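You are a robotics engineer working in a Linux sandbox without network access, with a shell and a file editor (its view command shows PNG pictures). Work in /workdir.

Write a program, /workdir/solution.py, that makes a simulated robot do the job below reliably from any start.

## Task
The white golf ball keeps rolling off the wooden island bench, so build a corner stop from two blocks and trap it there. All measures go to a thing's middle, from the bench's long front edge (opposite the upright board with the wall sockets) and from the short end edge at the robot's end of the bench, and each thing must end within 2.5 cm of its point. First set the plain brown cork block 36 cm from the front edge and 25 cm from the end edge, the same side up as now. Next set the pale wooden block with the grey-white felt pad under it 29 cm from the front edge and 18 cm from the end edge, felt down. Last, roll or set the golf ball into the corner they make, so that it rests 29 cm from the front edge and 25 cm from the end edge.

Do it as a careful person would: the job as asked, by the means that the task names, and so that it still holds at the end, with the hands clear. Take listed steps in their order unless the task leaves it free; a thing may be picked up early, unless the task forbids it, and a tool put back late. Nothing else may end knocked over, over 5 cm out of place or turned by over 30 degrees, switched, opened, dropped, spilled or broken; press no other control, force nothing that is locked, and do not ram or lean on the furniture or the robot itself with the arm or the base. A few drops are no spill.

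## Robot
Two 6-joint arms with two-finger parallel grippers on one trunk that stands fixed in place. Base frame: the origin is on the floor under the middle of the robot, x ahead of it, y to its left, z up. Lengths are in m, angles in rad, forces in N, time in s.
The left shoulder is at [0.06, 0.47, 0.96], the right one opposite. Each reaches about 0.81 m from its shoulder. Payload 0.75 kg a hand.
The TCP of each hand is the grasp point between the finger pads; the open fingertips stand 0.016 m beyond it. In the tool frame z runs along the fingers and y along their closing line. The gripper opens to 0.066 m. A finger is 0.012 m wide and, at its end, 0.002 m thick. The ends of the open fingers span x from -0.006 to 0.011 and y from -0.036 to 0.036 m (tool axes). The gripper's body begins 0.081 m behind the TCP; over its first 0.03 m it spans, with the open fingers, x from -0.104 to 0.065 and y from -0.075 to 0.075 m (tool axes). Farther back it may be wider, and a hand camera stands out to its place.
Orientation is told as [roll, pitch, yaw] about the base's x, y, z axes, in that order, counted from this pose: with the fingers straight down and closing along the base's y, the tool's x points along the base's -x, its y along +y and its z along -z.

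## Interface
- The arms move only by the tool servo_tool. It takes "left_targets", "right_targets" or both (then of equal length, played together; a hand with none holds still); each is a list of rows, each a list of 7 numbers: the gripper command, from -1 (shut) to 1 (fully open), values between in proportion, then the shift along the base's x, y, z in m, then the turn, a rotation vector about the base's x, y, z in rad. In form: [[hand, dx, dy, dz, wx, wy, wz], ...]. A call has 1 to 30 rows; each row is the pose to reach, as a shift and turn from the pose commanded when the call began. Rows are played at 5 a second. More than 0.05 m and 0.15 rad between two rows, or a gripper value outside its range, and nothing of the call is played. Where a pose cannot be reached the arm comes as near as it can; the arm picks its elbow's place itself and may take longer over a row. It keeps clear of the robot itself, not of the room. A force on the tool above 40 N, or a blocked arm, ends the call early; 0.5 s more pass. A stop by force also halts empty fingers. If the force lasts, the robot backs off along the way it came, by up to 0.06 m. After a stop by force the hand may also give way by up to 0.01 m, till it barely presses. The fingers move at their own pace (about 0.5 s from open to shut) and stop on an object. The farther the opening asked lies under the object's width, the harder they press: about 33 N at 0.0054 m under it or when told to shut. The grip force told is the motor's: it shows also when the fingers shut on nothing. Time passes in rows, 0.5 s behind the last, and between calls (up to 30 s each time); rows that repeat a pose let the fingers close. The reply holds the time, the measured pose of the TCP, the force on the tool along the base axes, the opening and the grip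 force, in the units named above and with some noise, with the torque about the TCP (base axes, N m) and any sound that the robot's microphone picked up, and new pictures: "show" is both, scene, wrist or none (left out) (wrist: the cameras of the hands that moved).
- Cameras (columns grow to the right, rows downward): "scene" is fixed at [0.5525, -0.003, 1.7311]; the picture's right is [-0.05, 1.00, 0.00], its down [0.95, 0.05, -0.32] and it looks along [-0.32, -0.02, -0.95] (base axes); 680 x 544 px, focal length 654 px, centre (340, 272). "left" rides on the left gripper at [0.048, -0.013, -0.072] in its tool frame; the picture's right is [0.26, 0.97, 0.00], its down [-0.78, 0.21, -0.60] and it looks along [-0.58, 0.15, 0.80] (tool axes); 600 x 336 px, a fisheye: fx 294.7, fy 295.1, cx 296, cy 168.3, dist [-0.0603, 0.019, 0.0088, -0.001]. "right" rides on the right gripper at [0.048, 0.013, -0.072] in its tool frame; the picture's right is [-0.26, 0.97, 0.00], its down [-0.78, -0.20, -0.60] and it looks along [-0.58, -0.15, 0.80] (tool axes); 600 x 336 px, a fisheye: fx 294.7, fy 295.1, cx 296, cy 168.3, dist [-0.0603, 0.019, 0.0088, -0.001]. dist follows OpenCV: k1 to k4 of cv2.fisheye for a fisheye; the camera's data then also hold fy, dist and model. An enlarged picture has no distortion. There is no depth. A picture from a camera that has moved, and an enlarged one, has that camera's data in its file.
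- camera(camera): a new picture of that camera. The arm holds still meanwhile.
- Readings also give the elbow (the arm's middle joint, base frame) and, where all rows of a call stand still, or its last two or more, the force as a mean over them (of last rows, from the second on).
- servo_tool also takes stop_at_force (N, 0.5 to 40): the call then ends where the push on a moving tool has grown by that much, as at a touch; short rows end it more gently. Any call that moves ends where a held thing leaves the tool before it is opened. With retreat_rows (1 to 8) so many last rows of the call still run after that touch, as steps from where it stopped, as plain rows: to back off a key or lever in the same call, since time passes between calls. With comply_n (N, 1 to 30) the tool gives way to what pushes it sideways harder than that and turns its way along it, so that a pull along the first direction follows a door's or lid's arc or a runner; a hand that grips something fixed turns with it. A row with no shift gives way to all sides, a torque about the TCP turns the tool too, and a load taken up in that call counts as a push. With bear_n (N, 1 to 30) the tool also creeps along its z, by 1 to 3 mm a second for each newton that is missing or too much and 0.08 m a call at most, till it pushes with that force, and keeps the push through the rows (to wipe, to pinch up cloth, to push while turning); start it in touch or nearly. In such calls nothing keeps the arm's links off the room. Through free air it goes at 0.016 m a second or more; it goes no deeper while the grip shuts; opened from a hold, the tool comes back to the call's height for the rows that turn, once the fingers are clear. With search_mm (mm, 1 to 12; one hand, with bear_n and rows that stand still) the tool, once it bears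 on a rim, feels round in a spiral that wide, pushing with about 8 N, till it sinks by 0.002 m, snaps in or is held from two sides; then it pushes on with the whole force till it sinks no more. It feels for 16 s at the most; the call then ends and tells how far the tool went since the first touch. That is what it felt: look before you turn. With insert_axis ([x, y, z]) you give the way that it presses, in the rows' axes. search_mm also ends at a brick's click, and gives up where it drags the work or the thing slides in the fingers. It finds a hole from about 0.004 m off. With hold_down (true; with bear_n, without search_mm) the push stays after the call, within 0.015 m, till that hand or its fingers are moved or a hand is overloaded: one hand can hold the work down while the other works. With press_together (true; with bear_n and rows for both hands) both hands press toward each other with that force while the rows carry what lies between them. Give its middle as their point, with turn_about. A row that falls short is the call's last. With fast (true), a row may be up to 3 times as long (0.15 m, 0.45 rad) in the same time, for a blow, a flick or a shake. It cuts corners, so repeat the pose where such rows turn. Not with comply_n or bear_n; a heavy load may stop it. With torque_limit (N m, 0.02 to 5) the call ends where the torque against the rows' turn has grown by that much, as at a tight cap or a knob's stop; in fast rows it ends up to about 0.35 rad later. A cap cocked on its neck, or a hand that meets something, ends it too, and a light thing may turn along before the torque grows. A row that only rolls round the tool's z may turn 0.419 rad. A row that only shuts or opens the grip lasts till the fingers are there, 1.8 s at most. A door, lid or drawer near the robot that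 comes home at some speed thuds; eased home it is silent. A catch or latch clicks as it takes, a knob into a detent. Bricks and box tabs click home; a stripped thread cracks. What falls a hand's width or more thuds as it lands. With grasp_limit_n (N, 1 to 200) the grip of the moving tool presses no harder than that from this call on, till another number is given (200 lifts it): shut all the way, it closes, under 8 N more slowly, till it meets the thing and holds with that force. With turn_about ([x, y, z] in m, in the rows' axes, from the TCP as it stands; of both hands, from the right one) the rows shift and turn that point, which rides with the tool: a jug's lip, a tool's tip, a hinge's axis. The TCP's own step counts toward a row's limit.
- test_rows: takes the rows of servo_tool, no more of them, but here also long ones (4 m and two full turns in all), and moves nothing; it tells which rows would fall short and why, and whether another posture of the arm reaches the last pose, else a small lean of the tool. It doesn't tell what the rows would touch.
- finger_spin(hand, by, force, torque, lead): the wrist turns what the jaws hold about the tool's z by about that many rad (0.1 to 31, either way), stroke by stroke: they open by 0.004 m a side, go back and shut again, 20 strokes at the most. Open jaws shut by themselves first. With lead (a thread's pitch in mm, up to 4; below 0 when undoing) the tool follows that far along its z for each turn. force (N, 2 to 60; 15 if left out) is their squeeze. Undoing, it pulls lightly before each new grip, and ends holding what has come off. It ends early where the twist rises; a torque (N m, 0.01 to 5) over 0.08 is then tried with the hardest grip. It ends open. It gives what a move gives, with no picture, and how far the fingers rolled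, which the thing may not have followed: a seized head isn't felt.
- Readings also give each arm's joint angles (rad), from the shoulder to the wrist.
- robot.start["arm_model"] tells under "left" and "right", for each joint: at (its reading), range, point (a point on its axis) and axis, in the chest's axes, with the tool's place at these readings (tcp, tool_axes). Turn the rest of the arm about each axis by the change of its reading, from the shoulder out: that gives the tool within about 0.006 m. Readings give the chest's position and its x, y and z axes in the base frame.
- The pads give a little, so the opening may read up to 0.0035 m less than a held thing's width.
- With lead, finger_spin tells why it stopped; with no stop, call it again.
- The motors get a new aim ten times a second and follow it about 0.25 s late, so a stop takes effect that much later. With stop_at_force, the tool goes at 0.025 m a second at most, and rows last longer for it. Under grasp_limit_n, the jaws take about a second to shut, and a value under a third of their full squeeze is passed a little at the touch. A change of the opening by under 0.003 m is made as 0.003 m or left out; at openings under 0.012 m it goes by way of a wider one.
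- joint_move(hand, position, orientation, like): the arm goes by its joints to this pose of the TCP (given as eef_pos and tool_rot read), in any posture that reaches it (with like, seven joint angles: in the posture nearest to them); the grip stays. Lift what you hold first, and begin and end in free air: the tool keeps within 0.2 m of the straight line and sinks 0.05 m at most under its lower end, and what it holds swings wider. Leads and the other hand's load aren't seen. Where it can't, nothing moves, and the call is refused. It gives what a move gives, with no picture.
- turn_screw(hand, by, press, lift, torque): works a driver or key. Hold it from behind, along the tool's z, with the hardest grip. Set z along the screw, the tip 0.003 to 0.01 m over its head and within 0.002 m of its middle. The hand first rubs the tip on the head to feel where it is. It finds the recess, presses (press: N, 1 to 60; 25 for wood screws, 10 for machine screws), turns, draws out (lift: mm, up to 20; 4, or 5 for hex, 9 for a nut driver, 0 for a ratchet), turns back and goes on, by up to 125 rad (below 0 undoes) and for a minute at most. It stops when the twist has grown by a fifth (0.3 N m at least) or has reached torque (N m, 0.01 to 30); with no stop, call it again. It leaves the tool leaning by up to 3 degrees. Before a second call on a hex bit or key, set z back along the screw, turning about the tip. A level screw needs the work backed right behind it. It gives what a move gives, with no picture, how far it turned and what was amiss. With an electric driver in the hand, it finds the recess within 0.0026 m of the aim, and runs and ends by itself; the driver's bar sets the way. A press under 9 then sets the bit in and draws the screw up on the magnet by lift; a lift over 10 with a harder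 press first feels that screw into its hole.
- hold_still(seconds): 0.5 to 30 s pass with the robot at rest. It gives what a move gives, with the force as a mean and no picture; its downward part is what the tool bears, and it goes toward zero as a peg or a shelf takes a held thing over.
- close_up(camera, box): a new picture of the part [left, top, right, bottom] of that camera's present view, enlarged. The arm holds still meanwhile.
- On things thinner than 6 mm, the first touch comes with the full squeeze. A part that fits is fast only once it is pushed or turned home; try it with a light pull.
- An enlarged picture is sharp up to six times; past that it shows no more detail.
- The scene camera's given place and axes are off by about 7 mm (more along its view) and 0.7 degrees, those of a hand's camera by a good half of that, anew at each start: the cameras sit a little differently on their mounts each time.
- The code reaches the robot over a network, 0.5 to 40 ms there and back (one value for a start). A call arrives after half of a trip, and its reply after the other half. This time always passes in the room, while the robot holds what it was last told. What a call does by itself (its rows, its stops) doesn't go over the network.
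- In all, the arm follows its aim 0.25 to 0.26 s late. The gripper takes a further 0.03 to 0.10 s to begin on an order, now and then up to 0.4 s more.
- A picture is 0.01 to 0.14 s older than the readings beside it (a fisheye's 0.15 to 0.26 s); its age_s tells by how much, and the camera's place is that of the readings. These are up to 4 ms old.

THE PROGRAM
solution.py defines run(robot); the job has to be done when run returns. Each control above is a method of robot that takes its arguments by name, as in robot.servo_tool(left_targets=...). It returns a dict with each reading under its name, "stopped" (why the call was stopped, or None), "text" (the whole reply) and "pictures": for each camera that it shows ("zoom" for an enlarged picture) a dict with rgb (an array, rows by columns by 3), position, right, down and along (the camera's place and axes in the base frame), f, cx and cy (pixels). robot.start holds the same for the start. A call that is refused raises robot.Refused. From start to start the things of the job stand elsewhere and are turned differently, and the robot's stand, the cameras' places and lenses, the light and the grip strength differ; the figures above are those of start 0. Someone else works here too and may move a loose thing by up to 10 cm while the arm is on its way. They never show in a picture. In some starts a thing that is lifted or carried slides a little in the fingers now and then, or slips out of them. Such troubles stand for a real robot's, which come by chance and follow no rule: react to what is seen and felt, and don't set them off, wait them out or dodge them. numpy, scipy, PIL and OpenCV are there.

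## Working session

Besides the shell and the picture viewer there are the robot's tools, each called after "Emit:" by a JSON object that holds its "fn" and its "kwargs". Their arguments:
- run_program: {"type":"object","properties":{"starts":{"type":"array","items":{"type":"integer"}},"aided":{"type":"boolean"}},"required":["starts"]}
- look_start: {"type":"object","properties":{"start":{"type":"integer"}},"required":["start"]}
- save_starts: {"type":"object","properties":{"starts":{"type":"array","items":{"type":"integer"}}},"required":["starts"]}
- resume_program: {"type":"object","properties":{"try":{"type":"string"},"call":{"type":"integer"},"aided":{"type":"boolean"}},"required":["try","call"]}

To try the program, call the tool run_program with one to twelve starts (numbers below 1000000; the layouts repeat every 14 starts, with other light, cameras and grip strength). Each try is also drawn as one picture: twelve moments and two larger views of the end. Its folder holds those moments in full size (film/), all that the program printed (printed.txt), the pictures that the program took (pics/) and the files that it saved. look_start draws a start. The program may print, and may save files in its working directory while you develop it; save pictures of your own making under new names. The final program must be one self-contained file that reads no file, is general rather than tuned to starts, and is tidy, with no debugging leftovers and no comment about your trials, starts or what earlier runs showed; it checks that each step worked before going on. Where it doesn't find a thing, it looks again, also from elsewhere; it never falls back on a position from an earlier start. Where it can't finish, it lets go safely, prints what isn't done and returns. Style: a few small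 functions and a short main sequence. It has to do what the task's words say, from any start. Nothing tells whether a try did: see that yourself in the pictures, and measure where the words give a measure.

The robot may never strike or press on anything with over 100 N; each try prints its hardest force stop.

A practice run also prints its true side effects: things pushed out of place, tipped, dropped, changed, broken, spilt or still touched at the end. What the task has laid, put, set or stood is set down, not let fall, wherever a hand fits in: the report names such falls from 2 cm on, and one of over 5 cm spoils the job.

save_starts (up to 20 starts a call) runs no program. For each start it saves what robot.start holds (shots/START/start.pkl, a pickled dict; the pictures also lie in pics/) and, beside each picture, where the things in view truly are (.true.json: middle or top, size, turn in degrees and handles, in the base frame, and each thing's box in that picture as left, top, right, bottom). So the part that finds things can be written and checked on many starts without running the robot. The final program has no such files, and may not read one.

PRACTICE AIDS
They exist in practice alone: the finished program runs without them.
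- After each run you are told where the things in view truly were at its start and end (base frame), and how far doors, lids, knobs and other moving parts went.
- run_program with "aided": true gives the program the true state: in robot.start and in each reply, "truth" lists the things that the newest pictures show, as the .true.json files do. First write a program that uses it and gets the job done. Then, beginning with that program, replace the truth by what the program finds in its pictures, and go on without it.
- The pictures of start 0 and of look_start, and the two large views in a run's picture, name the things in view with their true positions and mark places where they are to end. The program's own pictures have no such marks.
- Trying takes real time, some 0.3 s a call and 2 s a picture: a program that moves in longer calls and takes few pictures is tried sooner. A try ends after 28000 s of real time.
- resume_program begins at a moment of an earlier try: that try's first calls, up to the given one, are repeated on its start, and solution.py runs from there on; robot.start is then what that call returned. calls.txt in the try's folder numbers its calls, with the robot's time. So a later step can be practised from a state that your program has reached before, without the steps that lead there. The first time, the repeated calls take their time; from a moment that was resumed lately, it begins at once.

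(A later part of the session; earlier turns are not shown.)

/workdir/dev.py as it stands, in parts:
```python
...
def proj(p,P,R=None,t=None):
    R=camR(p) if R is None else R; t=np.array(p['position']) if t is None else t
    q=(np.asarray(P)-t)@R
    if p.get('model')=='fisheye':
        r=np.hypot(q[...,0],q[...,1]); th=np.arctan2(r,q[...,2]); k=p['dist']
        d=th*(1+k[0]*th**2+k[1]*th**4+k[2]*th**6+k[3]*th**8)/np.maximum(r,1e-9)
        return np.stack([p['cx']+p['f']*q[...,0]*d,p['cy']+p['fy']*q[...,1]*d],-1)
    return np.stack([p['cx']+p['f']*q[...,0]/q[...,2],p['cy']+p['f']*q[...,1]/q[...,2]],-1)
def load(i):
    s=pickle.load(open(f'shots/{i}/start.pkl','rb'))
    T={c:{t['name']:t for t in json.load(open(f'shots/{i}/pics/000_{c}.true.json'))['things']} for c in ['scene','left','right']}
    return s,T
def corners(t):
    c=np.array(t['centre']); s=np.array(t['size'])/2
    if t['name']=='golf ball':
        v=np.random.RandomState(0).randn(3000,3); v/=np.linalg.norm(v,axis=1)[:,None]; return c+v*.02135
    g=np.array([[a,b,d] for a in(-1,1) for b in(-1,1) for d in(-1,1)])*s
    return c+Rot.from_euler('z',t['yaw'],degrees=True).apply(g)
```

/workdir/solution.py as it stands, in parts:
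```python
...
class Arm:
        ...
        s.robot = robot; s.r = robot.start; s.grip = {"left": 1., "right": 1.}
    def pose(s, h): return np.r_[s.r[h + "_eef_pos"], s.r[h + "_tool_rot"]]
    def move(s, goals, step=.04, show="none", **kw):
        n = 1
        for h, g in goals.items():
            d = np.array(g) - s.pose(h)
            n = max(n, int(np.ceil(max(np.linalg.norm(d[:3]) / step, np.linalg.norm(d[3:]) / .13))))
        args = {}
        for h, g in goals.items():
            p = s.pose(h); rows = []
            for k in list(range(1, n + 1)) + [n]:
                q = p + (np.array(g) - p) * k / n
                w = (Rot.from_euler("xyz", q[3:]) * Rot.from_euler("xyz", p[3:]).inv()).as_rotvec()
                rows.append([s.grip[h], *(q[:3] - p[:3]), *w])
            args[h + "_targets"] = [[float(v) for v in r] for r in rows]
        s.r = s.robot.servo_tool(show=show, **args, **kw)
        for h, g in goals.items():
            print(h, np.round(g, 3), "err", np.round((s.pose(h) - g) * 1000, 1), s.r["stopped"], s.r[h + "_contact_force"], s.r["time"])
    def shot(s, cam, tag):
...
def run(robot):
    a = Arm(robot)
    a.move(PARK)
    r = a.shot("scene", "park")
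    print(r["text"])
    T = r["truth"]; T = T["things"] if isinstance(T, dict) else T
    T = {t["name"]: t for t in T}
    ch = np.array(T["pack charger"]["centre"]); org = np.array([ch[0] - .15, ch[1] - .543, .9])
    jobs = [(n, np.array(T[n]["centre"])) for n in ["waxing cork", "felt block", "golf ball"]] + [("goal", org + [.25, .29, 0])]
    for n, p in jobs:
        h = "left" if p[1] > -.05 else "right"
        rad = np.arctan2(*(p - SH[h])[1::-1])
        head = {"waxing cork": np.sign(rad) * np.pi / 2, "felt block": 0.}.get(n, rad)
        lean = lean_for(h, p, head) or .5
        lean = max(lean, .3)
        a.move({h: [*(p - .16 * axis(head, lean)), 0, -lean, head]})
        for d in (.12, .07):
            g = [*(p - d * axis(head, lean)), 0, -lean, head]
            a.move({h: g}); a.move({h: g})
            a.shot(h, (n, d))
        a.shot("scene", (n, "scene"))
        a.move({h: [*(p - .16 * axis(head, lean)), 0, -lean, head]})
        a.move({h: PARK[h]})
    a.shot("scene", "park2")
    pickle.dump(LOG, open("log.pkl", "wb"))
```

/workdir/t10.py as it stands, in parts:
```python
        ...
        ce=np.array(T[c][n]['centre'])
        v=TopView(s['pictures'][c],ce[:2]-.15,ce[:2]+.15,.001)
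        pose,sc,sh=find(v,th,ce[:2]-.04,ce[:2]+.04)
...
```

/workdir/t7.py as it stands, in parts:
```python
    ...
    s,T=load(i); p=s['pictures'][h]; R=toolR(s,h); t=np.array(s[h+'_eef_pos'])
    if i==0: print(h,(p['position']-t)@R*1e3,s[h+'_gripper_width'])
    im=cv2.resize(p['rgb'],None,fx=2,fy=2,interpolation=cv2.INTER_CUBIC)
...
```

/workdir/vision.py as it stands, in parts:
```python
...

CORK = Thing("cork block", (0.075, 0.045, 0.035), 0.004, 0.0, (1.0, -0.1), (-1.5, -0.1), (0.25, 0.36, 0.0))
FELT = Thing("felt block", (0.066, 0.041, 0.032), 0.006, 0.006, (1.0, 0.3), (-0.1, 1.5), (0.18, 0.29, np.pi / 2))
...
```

```bash
cd /workdir; cat > main.py <<'E'
"""Build a corner stop from the cork block and the felt block and set the golf ball in it.

The scene camera measures the bench's corner and the three things. A hand's camera guides
each grasp. Every move is measured again afterwards and repeated until the thing is in place.

A spot is [x, y, yaw, lift] of a thing; a pose is [x, y, z, roll, pitch, yaw] of the point
between a hand's fingertips.
"""
from dataclasses import dataclass, replace
from itertools import product

import cv2
import numpy as np
from scipy.ndimage import gaussian_filter1d, map_coordinates
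from scipy.optimize import least_squares
from scipy.spatial.transform import Rotation

BENCH_Z = 0.88          # height of the bench top
SLAB = 0.04             # its thickness
CLUTTER = 0.065         # height assumed for the other things on it

SHOULDER = {"left": np.array([0.06, 0.47, 0.96]), "right": np.array([0.06, -0.47, 0.96])}
PARK = {"left": np.array([0.04, 0.22, 1.08, 0, 0, -1.57]), "right": np.array([0.04, -0.22, 1.08, 0, 0, 1.57])}
LOOKOUT = {"left": np.array([0.27, 0.13, 1.14, 0, 0, 0]), "right": np.array([0.27, -0.15, 1.14, 0, 0, 0])}
REACH = 0.595           # shoulder to wrist, with the elbow still a little bent
WRIST = 0.205           # wrist to the point between the fingertips
PINCH = np.array([0.003, 0, 0.005])     # that point from the TCP, in tool axes
OPEN = 0.066

HOVER = 0.10            # from where the hand first looks at a thing
LIFT = 0.03             # things are carried low, round what stands in the way
HIGH_LIFT = 0.085       # and over it only where there is no way round


@dataclass(frozen=True)
class Thing:
    name: str
    size: tuple         # of its body, a box with rounded edges
    rounding: float
    foot: float         # height of the pad under the body
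    pinch: float        # height at which it is gripped
    tint: tuple         # weights of warmth and lightness that make it stand out from the bench
    shade: tuple        # range of its top's lightness against the bench
    goal: tuple         # from the end edge, from the front edge, yaw against the front edge


CORK = Thing("cork block", (0.075, 0.045, 0.035), 0.006, 0.0, 0.024, (1.0, -0.1), (-1.5, -0.1), (0.25, 0.36, 0.0))
FELT = Thing("felt block", (0.068, 0.040, 0.031), 0.007, 0.007, 0.026, (1.0, 0.3), (-0.1, 1.5), (0.18, 0.29, np.pi / 2))
BALL = Thing("golf ball", (0.0427,) * 3, 0.02135, 0.0, 0.0215, (-1.0, 0.2), (-0.2, 1.5), (0.25, 0.29, 0.0))
THINGS = (CORK, FELT, BALL)


class Retry(Exception):
    """A step did not work; the bench has to be looked at anew."""


def heading(angle):
    return np.stack([np.cos(angle), np.sin(angle)], -1)


def wrap(angle, period=2 * np.pi):
    return (angle + period / 2) % period - period / 2


def distance(a, b):
    return np.linalg.norm(a[:2] - b[:2])


def tool_axes(pose):
    return Rotation.from_euler("xyz", pose[..., 3:]).as_matrix() * [-1, 1, -1]


# ---------------------------------------------------------------- seeing

def project(cam, points):
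    q = (points - cam["position"]) @ np.array([cam["right"], cam["down"], cam["along"]]).T
    r = np.maximum(np.hypot(q[..., 0], q[..., 1]), 1e-9)
    angle = np.minimum(np.arctan2(r, q[..., 2]), 1.5)
    fisheye = cam.get("model") == "fisheye"
    spread = angle * np.polyval([*cam["dist"][::-1], 1.0], angle ** 2) if fisheye else np.tan(angle)
    return q[..., :2] * (spread / r)[..., None] * [cam["f"], cam.get("fy", cam["f"])] + [cam["cx"], cam["cy"]]


class TopView:
    """A picture laid out on the bench's plane, as warmth and lightness against the bench's wood."""

    def __init__(self, cam, low=(0.12, -0.5), high=(0.8, 0.45), cell=0.0015):
        self.eye, self.low, self.cell = np.array(cam["position"], float), np.array(low, float), cell
        self.grid = np.moveaxis(np.mgrid[low[0]:high[0]:cell, low[1]:high[1]:cell], 0, -1)
        pixels = project(cam, np.dstack([self.grid, np.full(self.grid.shape[:2], BENCH_Z)]))
        rgb = cv2.GaussianBlur(cam["rgb"].astype(np.float32), (0, 0), 0.7)
        rgb = cv2.remap(rgb, pixels.astype(np.float32), None, cv2.INTER_LINEAR, borderValue=(np.nan,) * 3)
        light = np.log(rgb[..., 1] + 8)
        warm = light - np.log(rgb[..., 2] + 8)
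        lit = light > np.nanpercentile(light, 75) - 0.4
        wood = lit & (warm > np.percentile(warm[lit], 75) - 0.1)
        self.warm, self.light = warm - np.median(warm[wood]), light - np.median(light[wood])
        self.wood = ((self.warm > -0.1) & (self.light > -0.5)).astype(np.float32)

    def at(self, image, points):
        return map_coordinates(image, np.moveaxis((points - self.low) / self.cell, -1, 0), order=1, cval=np.nan)

    def step(self, image, points, outward):
        """How much the image falls off across these points."""
        return np.nan_to_num(self.at(image, points - outward) - self.at(image, points + outward))

    def flatten(self, points, z):
        """Where points at the height z appear in the bench's plane."""
        return self.eye[:2] + (points - self.eye[:2]) * (self.eye[2] - BENCH_Z) / (self.eye[2] - z)


def find_bench(view):
    """[x, y, yaw] of the corner between the bench's front edge and its end edge, or None."""
    def votes(outward):
        wood = lambda d: np.nan_to_num(view.at(view.wood, view.grid + d * outward))
        cooler, darker = (view.step(image, view.grid, 0.003 * outward) for image in (view.warm, view.light))
        return np.tanh(np.maximum(cooler / 0.15, darker / 0.5)) * wood(-0.012), np.maximum(wood(0.02), wood(0.05))

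    def lengths(weights, normal):
        index = np.rint((view.grid @ normal).ravel() * 1000 + 1500).astype(int)
        return gaussian_filter1d(np.bincount(index, weights.ravel(), 3000), 1.2) * view.cell ** 2 * 1000

    (front, past_front), (end, past_end) = votes(np.array([0, -1])), votes(np.array([-1, 0]))
    yaw = max(np.arange(-0.25, 0.25, 0.003),
              key=lambda a: lengths(front - past_front, heading(a + np.pi / 2)).max() + lengths(end, heading(a)).max())
    along, across = axes = heading(np.array([yaw, yaw + np.pi / 2]))
    front = lengths(front - past_front, across)
    inward = view.grid @ across - (front.argmax() - 1500) / 1000
    whole = lengths(end * (inward > 0), along)
    # Frame and shelf show past the end edge, but not next to the corner.
    best = np.argmax(lengths((end - past_end) * (np.abs(inward - 0.04) < 0.035), along) + 0.1 * whole)
    if front.max() < 0.03 or whole[best] < 0.15:
        return None
    corner = (np.array([best, front.argmax()]) - 1500) / 1000
    # Seen from outside, the outline is the slab's lower edge.
    corner += np.maximum(corner - axes @ view.eye[:2], 0) * SLAB / (view.eye[2] - BENCH_Z)
    return np.r_[corner @ axes, yaw]


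LEVELS = np.linspace(-1, 1, 160)
SPHERE = np.c_[heading(2.4 * np.arange(160)) * np.sqrt(1 - LEVELS ** 2)[:, None], LEVELS]
CUBE = np.array(list(product((-1, 1), repeat=3)))


def silhouette(view, thing, x, y, yaw, lift=0.0, roll=0.0, pitch=0.0):
    """The polygon that a thing covers in a top view."""
    body = (CUBE * (np.array(thing.size) / 2 - thing.rounding))[:, None] + SPHERE * thing.rounding
    points = Rotation.from_euler("xyz", [roll, pitch, yaw]).apply(body.reshape(-1, 3))
    points += [x, y, BENCH_Z + lift + thing.foot + thing.size[2] / 2]
    flat = view.flatten(points[:, :2], points[:, 2:])
    return flat[cv2.convexHull(flat.astype(np.float32), returnPoints=False)[:, 0]]


def normals_of(sides):
    return sides[..., ::-1] * [1, -1] / np.linalg.norm(sides, axis=-1, keepdims=True)


def rim(polygon, count):
    """Evenly spaced points on a polygon and its outward normals there."""
    ring = np.vstack([polygon, polygon[:1]])
    run = np.r_[0, np.cumsum(np.linalg.norm(np.diff(ring, axis=0), axis=1))]
    spaced = np.linspace(0, run[-1], count, endpoint=False)
    at = lambda d: np.stack([np.interp((spaced + d) % run[-1], run, axis) for axis in ring.T], -1)
    return at(0), normals_of(at(0.001) - at(-0.001))


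def outside(polygon, points):
    normals = normals_of(np.roll(polygon, -1, 0) - polygon)
    return (points @ normals.T - (normals * polygon).sum(1)).max(1)


def search(view, thing, image, low, high):
    """The [x, y, yaw] between two corners at which the thing's outline shows best, or None."""
    shifts = np.array(list(product(np.arange(-0.014, 0.015, 0.004), repeat=2)))
    height = thing.foot + thing.size[2]
    light = cv2.GaussianBlur(view.light, (9, 9), 0)
    best_score, best = 0.35, None
    for tile in product(*(np.arange(a + 0.016, b + 0.015, 0.032) for a, b in zip(low, high))):
        shade = view.at(light, view.flatten(tile + shifts, BENCH_Z + height))
        places = (tile + shifts)[(shade > thing.shade[0]) & (shade < thing.shade[1])]
        if not len(places):
            continue
        moved = view.flatten(places, BENCH_Z + height / 2) - view.flatten(tile, BENCH_Z + height / 2)
        for yaw in [0.0] if thing is BALL else np.arange(0, np.pi, np.pi / 15):
            points, normals = rim(silhouette(view, thing, *tile, yaw), 32)
            score = np.clip(view.step(image, points + moved[:, None], 0.005 * normals) / 0.12, -1, 1).mean(1)
            if score.max() > best_score:
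                best_score, best = score.max(), np.r_[places[score.argmax()], yaw]
    return best


def find(view, thing, low, high, least=0.65):
    """The thing's spot, fitted to its outline, or None if less than that share of the outline shows."""
    image = thing.tint[0] * view.warm + thing.tint[1] * view.light
    start = search(view, thing, image, low, high)
    if start is None:
        return None
    fit = np.r_[start, 0, 0, 0]
    for reach in (0.008, 0.005, 0.003):
        points, normals = rim(silhouette(view, thing, *fit), 90)
        rays = points[:, None] + np.arange(-reach, reach, 0.00025)[:, None] * normals[:, None]
        steps = view.step(image, rays, 1.5 * view.cell * normals[:, None])
        edge = rays[np.arange(len(rays)), steps.argmax(1)]
        clear = (steps.max(1) > 0.04) & (view.at(view.light, edge + 0.004 * normals) > -0.75)
        if clear.mean() < 0.3:
            return None
        misfit = lambda p: np.r_[outside(silhouette(view, thing, *p), edge[clear]) / view.cell,
                                 (p[2] - start[2]) / 0.5, p[3] / 0.006, p[4:] / 0.025]
        fit = least_squares(misfit, fit, loss="soft_l1", x_scale=[0.01, 0.01, 0.2, 0.01, 0.2, 0.2], max_nfev=15).x
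    share = np.mean(clear & (np.abs(outside(silhouette(view, thing, *fit), edge)) < 0.002))
    LOG("fit", thing.name, fit, share)
    return fit[:4] if share >= least else None


def find_mount(cam, pose):
    """How well the open fingers' tips show, and the shift of the hand's camera that they tell (tool axes)."""
    image = np.log(cv2.GaussianBlur(cam["rgb"][..., 0].astype(np.float32), (0, 0), 1) + 8)
    at = lambda pixels: map_coordinates(image, [pixels[..., 1], pixels[..., 0]], order=1, mode="nearest")
    tip = np.array([[0.0142, 0.0466, -0.013], [0.008, 0.033, 0.017], [-0.002, 0.033, 0.017], [-0.0068, 0.033, -0.013]])
    shift = np.zeros(3)
    for size, gap in ((0.002, 5), (0.0005, 2)):
        shifts, score = shift + size * np.array(list(product(range(-7, 8), repeat=3))), 0
        for side in (1, -1):
            pixels = project(cam, pose[:3] + (tip * [1, side, 1] - PINCH - shifts[:, None]) @ tool_axes(pose).T)
            sides = np.diff(pixels, axis=1)[:, :, None]
            points = pixels[:, :-1, None] + sides * np.linspace(0.1, 0.9, 8)[:, None]
            outward = -side * gap * normals_of(sides)
            score = score + np.clip(at(points + outward) - at(points - outward), -1.2, 1.2).mean((1, 2))
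        shift = shifts[score.argmax()]
    return score.max(), shift


class Bench:
    """The bench as last measured: its corner, the spots of the three things, and what else stands on it."""

    def __init__(self, view, corner):
        self.view, self.corner, self.spots, self.free = view, corner, {}, None
        self.axes = heading(np.array([corner[2], corner[2] + np.pi / 2]))

    def spot(self, from_end, from_front, yaw):
        return np.r_[self.corner[:2] + [from_end, from_front] @ self.axes, self.corner[2] + yaw, 0]

    def measures(self, points):
        """Distances from the end edge and from the front edge."""
        return (points[..., :2] - self.corner[:2]) @ self.axes.T

    def find(self, view, thing, least=0.65):
        return find(view, thing, self.corner[:2] - 0.01, self.corner[:2] + [0.42, 0.62], least)

    def map_clutter(self):
        view = self.view
        taken = ((view.warm < -0.15) | (view.light < -0.8)) & (self.measures(view.grid).min(-1) > 0.01)
        for thing, spot in self.spots.items():
            taken[taken] = outside(silhouette(view, thing, *spot), view.grid[taken]) > 0.008
        taken = cv2.morphologyEx(taken.astype(np.uint8), cv2.MORPH_OPEN, np.ones((4, 4)))
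        self.free = cv2.distanceTransform(1 - taken, cv2.DIST_L2, 5) * view.cell

    def clearance(self, points, but):
        """The least distance of the points from everything on the bench but one thing."""
        beside = np.nan_to_num(self.view.at(self.free, points[..., :2]), nan=1)
        gaps = [np.maximum(beside, points[..., 2] - BENCH_Z - CLUTTER)]
        gaps += [gap_to(thing, spot, points) for thing, spot in self.spots.items() if thing is not but]
        return np.min(gaps)

    def miss(self, thing):
        return distance(self.spots[thing], self.spot(*thing.goal))


# ---------------------------------------------------------------- planning

@dataclass(frozen=True)
class Grip:
    side: str
    yaw: float          # the way the hand faces
    lean: float         # of the fingers towards that way, for reach
    ahead: float        # of the thing's middle
    opening: float = OPEN

    def pose(self, thing, spot):
        return np.r_[spot[:2] + self.ahead * heading(self.yaw), BENCH_Z + spot[3] + thing.pinch, 0, -self.lean, self.yaw]

    def facing(self, turn):
        return replace(self, yaw=self.yaw + turn)


def hull_size(thing):
    return np.array([thing.size[0] + thing.foot / 3, thing.size[1] + thing.foot * 0.7, thing.size[2] + thing.foot])


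def gap_to(thing, spot, points):
    half = hull_size(thing) / 2
    local = (points - [*spot[:2], BENCH_Z + half[2]]) @ Rotation.from_euler("z", spot[2]).as_matrix()
    beyond = np.abs(local) - half + thing.rounding
    return np.linalg.norm(np.maximum(beyond, 0), axis=-1) + np.minimum(beyond.max(-1), 0) - thing.rounding


def thing_points(thing, spots):
    """Points round the lower part of a thing, at each of several spots."""
    ring = heading(np.linspace(0, 2 * np.pi, 24, endpoint=False))
    if thing is not BALL:
        ring = ring / np.abs(ring).max(1, keepdims=True)
    ring = ring * hull_size(thing)[:2] / 2
    body = np.vstack([np.c_[ring * scale, np.full(24, z)] for scale, z in ((0, 0), (0.7 if thing is BALL else 1, 0.006), (1, 0.02))])
    spots = np.atleast_2d(spots)
    turned = body @ Rotation.from_euler("z", -spots[:, 2:3]).as_matrix()
    return turned + np.c_[spots[:, :2], BENCH_Z + spots[:, 3]][:, None]


def hand_points(poses, opening):
    """Points on the fingers, the hand's camera and the gripper's body, at each of several poses."""
    fingers = [(x * (0.006 + 0.19 * up), side * (opening / 2 + out * (0.003 + 0.45 * up)), 0.011 - up)
               for up, x, side, out in product(np.arange(0, 0.08, 0.008), (-1, 0, 1), (-1, 1), (0, 1))]
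    camera = list(product((0.036, 0.054), (-0.022, 0, 0.022), (-0.071,)))
    body = list(product(np.linspace(-0.107, 0.062, 6), np.linspace(-0.075, 0.075, 7), (-0.086,)))
    poses = np.atleast_2d(poses)
    return poses[:, None, :3] + np.array(fingers + camera + body) @ tool_axes(poses).transpose(0, 2, 1)


def raised(pose, height):
    return pose + [0, 0, height, 0, 0, 0]


def backed(pose, standoff):
    """The pose drawn back along the fingers, and a little to the camera's side so that the thing stays in view."""
    return pose + np.r_[tool_axes(pose) @ [0.2 * standoff, 0, -standoff], 0, 0, 0]


def stretch(side, poses):
    poses = np.array(poses)
    return np.linalg.norm(poses[:, :3] - WRIST * tool_axes(poses)[..., 2] - SHOULDER[side], axis=1).max()


def grips(bench, arm, thing, spot):
    """All the ways in which this arm can take or leave a thing at a spot, with their costs."""
    outward = np.arctan2(*(spot[:2] - SHOULDER[arm.side][:2])[::-1])
    turns = np.linspace(-1.5, 1.5, 11) if thing is BALL else wrap(spot[2] - outward + np.array([0, np.pi]))
    costs = {}
    for turn, lean, ahead in product(turns, np.radians(range(0, 36, 5)), [0] if thing is BALL else [0, -0.012, 0.012]):
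        grip = Grip(arm.side, outward + turn, lean, ahead)
        pose = grip.pose(thing, spot + arm.offset)
        far = stretch(arm.side, [raised(pose, LIFT), backed(pose, HOVER)])
        if abs(turn) > 2.0 or far > REACH:
            continue
        way_in = [backed(grip.pose(thing, spot), standoff) for standoff in (0, 0.015, 0.03, 0.05)]
        room = bench.clearance(hand_points(way_in, OPEN), thing)
        narrower = np.clip(0.010 - room, 0, (OPEN - thing.size[1]) / 2 - 0.007)
        if room + narrower > 0.002:
            cost = 0.6 * lean + 0.1 * turn ** 2 + 15 * abs(ahead) + 25 * max(far - 0.57, 0) + 120 * max(0.016 - room, 0)
            costs[replace(grip, opening=OPEN - 2 * narrower)] = cost
    return costs


def best_grips(bench, arms, thing, start, target):
    """The best grips to take a thing and to leave it, or None. A block has to keep its lean in the hand."""
    best_cost, best = np.inf, None
    for arm in arms.values():
        takes = grips(bench, arm, thing, start)
        leaves = grips(bench, arm, thing, target) if takes else {}
        for take, leave in product(takes, leaves):
            if thing is BALL or (take.lean, take.ahead) == (leave.lean, leave.ahead):
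                cost = takes[take] + leaves[leave] + 0.1 * abs(leave.yaw - take.yaw)
                if cost < best_cost:
                    best_cost, best = cost, (take, leave)
    return best


def free_spots(bench, thing):
    """Spots clear of the goals and of other things, those that both arms reach best first."""
    spots = [bench.spot(u, v, yaw) for u, v, yaw in product(np.arange(0.06, 0.2, 0.025), np.arange(0.06, 0.45, 0.025), (np.pi / 2, 0))]
    goals = [bench.spot(*other.goal) for other in THINGS if other is not thing]
    spots = [spot for spot in spots if min(distance(spot, goal) for goal in goals) > 0.095
             and distance(spot, bench.spots[thing]) > 0.03 and bench.clearance(thing_points(thing, spot), thing) > 0.025]
    return sorted(spots, key=lambda spot: distance(spot, np.array([0.35, 0])) + 0.3 * distance(spot, bench.spots[thing]))


def plan_move(bench, arms, thing):
    """The next move towards a thing's goal, as (thing, target, grip to take, grip to leave), or None.

    It goes straight there, or by way of a spot where the other hand can take over,
    or it first moves aside a thing that is in the way.
    """
    start, goal = bench.spots[thing], bench.spot(*thing.goal)
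    others = [other for other in bench.spots if other is not thing and bench.miss(other) > 0.02]
    blockers = [other for other in others if gap_to(other, bench.spots[other], thing_points(thing, goal)).min() < 0.008]
    if not blockers:
        if pair := best_grips(bench, arms, thing, start, goal):
            return thing, goal, *pair
        for spot in free_spots(bench, thing)[:30]:
            if (pair := best_grips(bench, arms, thing, start, spot)) and best_grips(bench, arms, thing, spot, goal):
                return thing, spot, *pair
        blockers = [other for other in others if min(distance(bench.spots[other], spot) for spot in (start, goal)) < 0.1]
    for other in blockers:
        for spot in [spot for spot in free_spots(bench, other) if distance(spot, start) > 0.11][:30]:
            if pair := best_grips(bench, arms, other, bench.spots[other], spot):
                return other, spot, *pair
    return None


def plan_route(bench, side, thing, ahead, start, end):
    """The poses by which a held thing goes from one resting pose to another, low and clear of the rest."""
    def room(poses):
        spots = np.c_[poses[:, :2] - ahead * heading(poses[:, 5]), poses[:, 5], poses[:, 2] - BENCH_Z - thing.pinch]
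        return min(bench.clearance(thing_points(thing, spots), thing), bench.clearance(hand_points(poses, thing.size[1]), thing))

    sag = 0.015
    wanted = min(0.025, *(room(raised(pose, LIFT - sag)[None]) for pose in (start, end)))
    detours = list(product(np.arange(-0.15, 0.151, 0.03), repeat=2))
    best_cost, best = np.inf, None
    for lift, detour, turned in product((LIFT, HIGH_LIFT), detours, (0.5, 0, 1)):
        via = np.r_[(start[:3] + end[:3]) / 2 + [*detour, 0], start[3:] + turned * (end[3:] - start[3:])]
        cost = distance(start, via) + distance(via, end) + 0.1 * np.hypot(*detour) + 0.02 * abs(turned - 0.5) + 10 * (lift - LIFT)
        if cost < best_cost:
            poses = raised(np.vstack([np.linspace(start, via, 12), np.linspace(via, end, 12)]), lift)
            cost += 60 * max(wanted - room(raised(poses, -sag)), 0) + 30 * max(stretch(side, poses) - REACH, 0)
            cost += 10 * max(0.06 - bench.measures(via).min(), 0)
            if cost < best_cost:
                best_cost, best = cost, [raised(pose, lift) for pose in (start, via, end)]
    return best


# ---------------------------------------------------------------- moving

class Arm:
    def __init__(self, robot, side):
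        self.robot, self.side, self.reply = robot, side, robot.start
        self.opening = OPEN
        self.aim = PARK[side]           # the pose last commanded, which the soft arm trails
        self.aim = self.pose()
        self.mount = (0, np.zeros(3))
        self.offset = np.zeros(4)       # a spot as this arm finds it, less the same spot in the scene camera

    def read(self, name):
        return np.array(self.reply[f"{self.side}_{name}"], float)

    def pose(self):
        pose = np.r_[self.read("eef_pos"), self.read("tool_rot")]
        pose[:3] += tool_axes(pose) @ PINCH
        pose[5] = self.aim[5] + wrap(pose[5] - self.aim[5])
        return pose

    def row(self, pose):
        old, new = tool_axes(self.aim), tool_axes(pose)
        shift = pose[:3] - self.aim[:3] - (new - old) @ PINCH
        turn = Rotation.from_matrix(new @ old.T).as_rotvec()
        return [float(value) for value in (2 * self.opening / OPEN - 1, *shift, *turn)]

    def go(self, *waypoints, pace=0.035, rest=2):
        """Command these poses in turn, at `pace` metres a row."""
        poses = [self.aim]
        for waypoint in waypoints:
            change = waypoint - poses[-1]
            count = 1 + int(max(np.linalg.norm(change[:3]), np.abs(change[3:]).sum() * 0.3) / pace)
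            poses += list(np.linspace(poses[-1], waypoint, count + 1)[1:])
        poses = poses[1:] + poses[-1:] * rest
        while poses:
            batch, poses = poses[:30], poses[30:]
            self.reply = self.robot.servo_tool(**{f"{self.side}_targets": [self.row(pose) for pose in batch]}, show="none")
            self.aim = batch[-1]
            if self.reply["stopped"]:
                self.aim = self.pose()
                raise Retry(f"the {self.side} arm stopped: {self.reply['stopped']}")

    def settle(self, pose, within=0.002, pace=0.02):
        """Bring the measured pose, not only the commanded one, to this pose."""
        for gain in (1, 0.8, 0.8, 0.8, 0.8):
            error = pose - self.pose()
            if np.abs(error * [1, 1, 0.7, 0.1, 0.1, 0.1]).max() < within:
                return
            self.go(self.aim + gain * error, pace=pace, rest=3)

    def set_opening(self, *openings):
        for self.opening in openings:
            self.go(self.aim)

    def holds(self, thing):
        return self.opening == 0 and -0.008 < self.read("gripper_width") - thing.size[1] < 0.006

    def picture(self):
        """A picture of the hand's camera, with the camera's place corrected by the fingertips in it."""
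        self.reply = self.robot.camera(camera=self.side)
        cam, pose = self.reply["pictures"][self.side], self.pose()
        if self.opening == OPEN:
            self.mount = max(self.mount, find_mount(cam, pose), key=lambda mount: mount[0])
            LOG("mount", self.mount)
        return dict(cam, position=cam["position"] + tool_axes(pose) @ self.mount[1])

    def look(self, thing, near, reach):
        view = TopView(self.picture(), near[:2] - 0.13, near[:2] + 0.13, 0.001)
        spot = find(view, thing, near[:2] - reach, near[:2] + reach, least=0.45)
        if spot is None:
            raise Retry(f"the {thing.name} is not where it was")
        return spot

    def park(self):
        """Open the hand, draw it back from the bench and take it out of the scene camera's view."""
        self.opening = self.opening or OPEN
        self.go(self.aim)
        if self.aim[2] < BENCH_Z + 0.1:
            self.go(backed(raised(self.aim, 0.012), 0.03), backed(raised(self.aim, 0.02), HOVER), pace=0.012, rest=0)
        self.opening = OPEN
        self.go(raised(self.aim, 0.02), PARK[self.side], rest=0)


def scene_view(robot):
    return TopView(robot.camera(camera="scene")["pictures"]["scene"])


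def views(robot, arms):
    """Views of the bench with the offsets of their cameras: the scene camera twice, then each hand's from above."""
    for _ in range(2):
        yield scene_view(robot), 0
    for arm in (arms["right"], arms["left"]):
        arm.go(LOOKOUT[arm.side])
        view = TopView(arm.picture())
        arm.park()
        yield view, arm.offset


def survey(robot, arms, corner):
    """Measure the bench and the things on it; None if the bench's corner isn't found."""
    bench = None
    for view, offset in views(robot, arms):
        corner = find_bench(view) if corner is None else corner
        if corner is None:
            continue
        bench = bench or Bench(view, corner)
        for thing in THINGS:
            if thing not in bench.spots and (spot := bench.find(view, thing)) is not None:
                bench.spots[thing] = (spot - offset) * [1, 1, 1, 0]
        if len(bench.spots) == len(THINGS):
            break
    if bench:
        bench.map_clutter()
    return bench


def take(bench, arm, thing, grip):
    """Close in on a thing, looking again on the way, and grip it. Returns the pose of the grip."""
    spot = bench.spots[thing] + arm.offset
    arm.go(backed(raised(grip.pose(thing, spot), 0.02), HOVER), rest=0)
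    for standoff, reach in ((HOVER, 0.048), (HOVER, 0.016), (0.055, 0.016), (0.025, 0.016), (0, 0.016)):
        arm.settle(backed(grip.pose(thing, spot), standoff), within=0.002 + 0.03 * standoff)
        spot = arm.look(thing, spot, reach)
        spot[3] = np.clip(spot[3], -0.015, 0.015)
        if thing is not BALL:
            grip = grip.facing(wrap(spot[2] - grip.yaw, np.pi))
        if standoff < HOVER and arm.opening != grip.opening:
            arm.set_opening(grip.opening)
    arm.settle(grip.pose(thing, spot), within=0.003)
    offset = spot - bench.spots[thing]
    offset[2] = 0 if thing is BALL else wrap(offset[2], np.pi)
    arm.offset = offset
    LOG("offset", offset)
    arm.set_opening(thing.size[1] + 0.004, 0)
    if not arm.holds(thing):
        raise Retry(f"the fingers did not close on the {thing.name}")
    return arm.pose()


def carry(bench, arm, thing, grip, start, end):
    shift = np.r_[arm.offset[[0, 1, 3]], 0, 0, arm.offset[2]]
    route = [pose + shift for pose in plan_route(bench, arm.side, thing, grip.ahead, start - shift, end - shift)]
    for pose in route:
        arm.go(pose, pace=0.012)
        if not arm.holds(thing):
            raise Retry(f"the {thing.name} slipped out")
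    arm.picture()


def set_down(arm, thing, grip, pose):
    """Lower the held thing until the bench bears it, and let go."""
    arm.settle(raised(pose, 0.012), pace=0.008)
    stalls = 0
    while stalls < 2 and arm.pose()[2] > pose[2] - 0.015:
        before = arm.pose()
        arm.go(raised(arm.aim, -0.004) + (pose - before) * [0.5, 0.5, 0, 0, 0, 0] * (stalls == 0))
        stalls = stalls + 1 if before[2] - arm.pose()[2] < 0.0015 else 0
        LOG("down", (arm.pose() - pose) * 1000, (arm.aim - pose)[2] * 1000, arm.read("contact_force"))
    arm.go(raised(arm.aim, 0.008))
    left_at = arm.pose()
    arm.set_opening(thing.size[1] + 0.002, grip.opening)
    arm.picture()
    return np.r_[left_at[:2] - grip.ahead * heading(left_at[5]), left_at[5], left_at[2] - BENCH_Z - thing.pinch]


def shift_thing(bench, arms, thing, target, take_grip, leave_grip):
    arm = arms[take_grip.side]
    start = take(bench, arm, thing, take_grip)
    end = leave_grip.facing(arm.offset[2]).pose(thing, target + arm.offset)
    carry(bench, arm, thing, leave_grip, start, end)
    return set_down(arm, thing, leave_grip, end)


def in_place(bench, thing, tries):
    if thing not in bench.spots:
        return False
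    askew = thing is not BALL and abs(wrap(bench.spots[thing][2] - bench.spot(*thing.goal)[2], np.pi)) > 0.35
    return bench.miss(thing) < min(0.009 + 0.002 * tries, 0.018) and not askew


def run(robot):
    arms = {side: Arm(robot, side) for side in SHOULDER}
    tries = dict.fromkeys(THINGS, 0)
    for arm in arms.values():
        arm.park()
    bench = survey(robot, arms, None)
    for _ in range(12):
        LOG("bench", bench.corner, {t.name: (bench.measures(s), s) for t, s in bench.spots.items()})
        todo = [thing for thing in THINGS if not in_place(bench, thing, tries[thing])]
        move = todo and todo[0] in bench.spots and plan_move(bench, arms, todo[0])
        if not move:
            break
        LOG("move", move[0].name, *move[1:])
        thing, arm, left_at = move[0], arms[move[2].side], None
        try:
            left_at = shift_thing(bench, arms, *move)
            tries[thing] += 1
        except Retry as reason:
            print("Looking again:", reason)
        arm.park()
        bench = survey(robot, arms, bench.corner)
        if left_at is not None and thing is not BALL and thing in bench.spots and distance(left_at, bench.spots[thing]) < 0.04:
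            arm.offset[:2] = (left_at - bench.spots[thing])[:2]
            LOG("offset after", arm.offset, left_at)
    print("Not done: " + ", ".join(thing.name for thing in todo) if todo else "Done.")
E
cat > wrapper.py <<'E'


import pickle as _p, time as _t
_REC = []
def _f(v):
    if isinstance(v, np.ndarray): return np.array2string(v, precision=4 if np.abs(v).max() < 2 else 1, suppress_small=True)
    if isinstance(v, dict): return "{" + ", ".join(f"{k}: {_f(x)}" for k, x in v.items()) + "}"
    if isinstance(v, tuple): return "(" + " ".join(_f(x) for x in v) + ")"
    if isinstance(v, Grip): return f"<{v.side} yaw {np.degrees(v.yaw):.0f} lean {np.degrees(v.lean):.0f} ahead {v.ahead} open {v.opening:.3f}>"
    if isinstance(v, float): return f"{v:.3f}"
    return str(v)
def LOG(*a): _REC.append(("log", " ".join(_f(x) for x in a)))
class _Spy:
    def __init__(s, robot): s._r = robot; s.start = robot.start; s.Refused = robot.Refused; _REC.append(("start", {}, robot.start))
    def __getattr__(s, n):
        def call(**kw):
            r = getattr(s._r, n)(**kw); _REC.append((n, kw, r)); return r
        return call
_run = run
def run(robot):
    t0 = _t.process_time()
    try: _run(_Spy(robot))
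    finally:
        LOG("cpu", _t.process_time() - t0)
        _p.dump(_REC, open("log.pkl", "wb"))
E
cat > build.sh <<'E'
cat main.py wrapper.py > solution.py && python3 -c "import solution"
E
sh build.sh; cat > t11.py <<'E'
from dev import *
from solution import *
import solution, time
N={CORK:'waxing cork',FELT:'felt block',BALL:'golf ball'}
class FA:
    def __init__(s,side): s.side=side; s.offset=np.zeros(4)
arms={h:FA(h) for h in SHOULDER}
for i in range(14):
    s,T=load(i); A={}; [A.update(T[k]) for k in T]
    ch=A['pack charger']['centre']; o=np.array([ch[0]-.15,ch[1]-.543,0])
    v=TopView(s['pictures']['scene']); b=Bench(v,o)
    b.spots={t:np.r_[A[n]['centre'][:2],np.radians(A[n]['yaw']),0] for t,n in N.items()}
    taken=(np.abs(v.grid-ch[:2])<[.0625,.085]).all(-1)|(np.abs(v.grid-ch[:2]-[.2,-.017])<[.055,.075]).all(-1)|(np.abs(v.grid-ch[:2]-[.25,-.21])<.017).all(-1)
    b.free=cv2.distanceTransform(1-taken.astype(np.uint8),cv2.DIST_L2,5)*v.cell
    print('start',i)
    for k in range(8):
        todo=[t for t in THINGS if not in_place(b,t,0)]
        if not todo: break
        t0=time.time(); m=plan_move(b,arms,todo[0])
        if not m: print('  NO PLAN'); break
        th,tg,g1,g2=m
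        p1,p2=g1.pose(th,b.spots[th]),g2.pose(th,tg)
        r=plan_route(b,g1.side,th,g1.ahead,p1,p2)
        print('  ',th.name[:4],np.round(tg[:3],2),solution._f(g1),solution._f(g2),'room %.0f %.0f'%tuple(1e3*b.clearance(hand_points(p,g.opening),th) for p,g in((p1,g1),(p2,g2))),'via',np.round((r[1]-(p1+p2)/2)[:3],2),'%.1fs'%(time.time()-t0))
        b.spots[th]=tg
E
python3 t11.py | sed 's/ahead 0 //g; s/ open 0.066//g'
```

```text
start 0
   cork [0.55 0.08 0.  ] <left yaw -90 lean 35> <left yaw 0 lean 35> room 22 24 via [0.   0.   0.03] 0.2s
   felt [0.48 0.01 1.57] <left yaw 0 lean 30 ahead 0.012> <left yaw -90 lean 30 ahead 0.012> room 17 30 via [0.   0.   0.03] 0.3s
   golf [0.55 0.01 0.  ] <right yaw 42 lean 0> <right yaw 27 lean 35 open 0.057> room 70 3 via [ 0.12 -0.09  0.03] 0.7s
start 1
   cork [0.5  0.18 0.  ] <left yaw -90 lean 30> <left yaw 0 lean 30> room 28 23 via [ 0.09 -0.06  0.03] 0.6s
   felt [0.43 0.11 1.57] <left yaw 0 lean 0> <left yaw -90 lean 0> room 73 38 via [0.03 0.03 0.03] 0.3s
   golf [0.5  0.11 0.  ] <left yaw -84 lean 10> <left yaw -39 lean 5 open 0.057> room 23 8 via [ 0.03 -0.03  0.03] 0.7s
start 2
   cork [0.5  0.08 0.  ] <left yaw -90 lean 30> <left yaw -0 lean 30> room 17 24 via [-0.03 -0.09  0.03] 0.7s
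   felt [0.43 0.01 1.57] <left yaw -0 lean 20> <left yaw -90 lean 20> room 32 31 via [0.   0.   0.03] 0.3s
   golf [0.5  0.01 0.  ] <right yaw 39 lean 0> <right yaw 30 lean 30 open 0.057> room 41 4 via [ 0.09 -0.12  0.03] 0.7s
start 3
   cork [ 0.34 -0.02  0.  ] <right yaw 90 lean 5> <right yaw -0 lean 5> room 87 21 via [0.03 0.09 0.03] 0.5s
   cork [0.5  0.08 0.  ] <left yaw 0 lean 15> <left yaw -0 lean 15> room 17 26 via [0.   0.   0.03] 0.2s
   felt [0.43 0.01 1.57] <left yaw -0 lean 20 open 0.054> <left yaw -90 lean 20> room 1 31 via [0.   0.   0.03] 0.2s
   golf [0.5  0.01 0.  ] <right yaw 41 lean 0> <right yaw 30 lean 30 open 0.057> room 76 4 via [ 0.12 -0.03  0.03] 0.7s
start 4
   cork [ 0.34 -0.04  0.  ] <right yaw 90 lean 0> <right yaw 0 lean 0> room 167 24 via [0.   0.   0.03] 0.4s
   cork [0.5  0.08 0.  ] <left yaw -0 lean 25> <left yaw -0 lean 25> room 15 24 via [-0.03 -0.03  0.03] 0.2s
   felt [0.43 0.01 1.57] <left yaw 0 lean 20 open 0.054> <left yaw -90 lean 20> room 7 31 via [-0.03  0.03  0.03] 0.3s
   golf [0.5  0.01 0.  ] <right yaw 48 lean 5> <right yaw 30 lean 30 open 0.057> room 51 4 via [ 0.09 -0.15  0.03] 0.8s
start 5
   cork [ 0.36 -0.07  1.57] <right yaw 90 lean 0> <right yaw 90 lean 0> room 81 26 via [0.   0.   0.03] 0.3s
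   cork [0.5  0.08 0.  ] <left yaw -90 lean 25> <left yaw -0 lean 25> room 19 24 via [ 0.   -0.03  0.03] 0.2s
   felt [0.43 0.01 1.57] <left yaw -0 lean 20> <left yaw -90 lean 20> room 44 31 via [0.   0.   0.03] 0.2s
   golf [0.5  0.01 0.  ] <right yaw 47 lean 0> <right yaw 30 lean 30 open 0.057> room 70 4 via [ 0.12 -0.09  0.03] 0.7s
start 6
   cork [ 0.34 -0.02  0.  ] <right yaw 90 lean 5 ahead 0.012> <right yaw -0 lean 5 ahead 0.012> room 22 17 via [0.09 0.03 0.03] 0.6s
   cork [0.5  0.08 0.  ] <left yaw 0 lean 20 ahead 0.012> <left yaw -0 lean 20 ahead 0.012> room 12 24 via [ 0.03 -0.03  0.03] 0.5s
   felt [0.43 0.01 1.57] <left yaw -0 lean 20> <left yaw -90 lean 20> room 33 31 via [0.   0.   0.03] 0.2s
   golf [0.5  0.01 0.  ] <right yaw 39 lean 0> <right yaw 30 lean 30 open 0.057> room 73 4 via [ 0.09 -0.03  0.03] 0.6s
start 7
   cork [0.5  0.08 0.  ] <left yaw -90 lean 20> <left yaw -0 lean 20> room 87 24 via [0.   0.   0.03] 0.2s
   felt [0.43 0.01 1.57] <left yaw 0 lean 20> <left yaw -90 lean 20> room 47 31 via [-0.06 -0.12  0.03] 0.7s
   golf [0.5  0.01 0.  ] <right yaw 36 lean 0> <right yaw 30 lean 30 open 0.057> room 89 4 via [0.12 0.   0.03] 0.6s
start 8
   cork [ 0.31 -0.09  0.  ] <right yaw 90 lean 0> <right yaw 0 lean 0> room 90 20 via [0.   0.   0.03] 0.5s
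   cork [0.5  0.08 0.  ] <left yaw 0 lean 35 ahead -0.012> <left yaw -0 lean 35 ahead -0.012> room 32 24 via [ 0.   -0.06  0.03] 1.2s
   felt [0.43 0.01 1.57] <left yaw -0 lean 20> <left yaw -90 lean 20> room 31 29 via [0.   0.   0.03] 0.3s
   golf [0.5  0.01 0.  ] <right yaw 41 lean 5> <right yaw 30 lean 30 open 0.057> room 37 4 via [ 0.09 -0.15  0.03] 0.7s
start 9
   cork [0.5  0.08 0.  ] <left yaw -90 lean 35> <left yaw -0 lean 35> room 13 24 via [ 0.   -0.09  0.03] 0.4s
   felt [0.43 0.01 1.57] <left yaw 0 lean 20> <left yaw -90 lean 20> room 37 31 via [0.   0.   0.03] 0.2s
   golf [0.5  0.01 0.  ] <right yaw 44 lean 0> <right yaw 30 lean 30 open 0.057> room 75 4 via [ 0.12 -0.06  0.03] 0.7s
start 10
   cork [0.5  0.08 0.  ] <left yaw -90 lean 20> <left yaw -0 lean 20> room 55 24 via [0.   0.   0.03] 0.1s
   felt [0.43 0.01 1.57] <left yaw 0 lean 20> <left yaw -90 lean 20> room 25 31 via [0.   0.   0.03] 0.2s
   golf [0.5  0.01 0.  ] <right yaw 38 lean 0> <right yaw 30 lean 30 open 0.057> room 75 4 via [ 0.09 -0.03  0.03] 0.6s
start 11
   cork [0.5  0.08 0.  ] <left yaw -90 lean 35 ahead 0.012> <left yaw -0 lean 35 ahead 0.012> room 15 24 via [0.   0.   0.03] 0.2s
   felt [0.43 0.01 1.57] <left yaw 0 lean 20> <left yaw -90 lean 20> room 23 31 via [0.   0.   0.03] 0.3s
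   golf [0.5  0.01 0.  ] <right yaw 37 lean 0> <right yaw 30 lean 30 open 0.057> room 71 4 via [ 0.09 -0.03  0.03] 0.6s
start 12
   cork [ 0.34 -0.04  1.57] <right yaw 90 lean 0> <right yaw 90 lean 0> room 81 33 via [0.   0.   0.03] 0.4s
   cork [0.5  0.08 0.  ] <left yaw -90 lean 20> <left yaw -0 lean 20> room 34 24 via [ 0.   -0.06  0.03] 0.3s
   felt [0.43 0.01 1.57] <left yaw -0 lean 20> <left yaw -90 lean 20> room 60 31 via [0.   0.   0.03] 0.2s
   golf [0.5  0.01 0.  ] <right yaw 44 lean 0> <right yaw 30 lean 30 open 0.057> room 90 4 via [ 0.12 -0.03  0.03] 0.6s
start 13
   cork [ 0.41 -0.02  1.57] <right yaw 90 lean 10> <right yaw 90 lean 10> room 100 16 via [0.   0.   0.03] 0.4s
   cork [0.55 0.13 0.  ] <left yaw -90 lean 20> <left yaw 0 lean 20> room 16 24 via [0.   0.   0.03] 0.2s
   felt [0.48 0.06 1.57] <left yaw -0 lean 20> <left yaw -90 lean 20> room 57 31 via [0.   0.   0.03] 0.2s
   golf [0.55 0.06 0.  ] <left yaw -44 lean 5> <left yaw -40 lean 25 open 0.057> room 86 3 via [0.   0.   0.08] 0.9s
```

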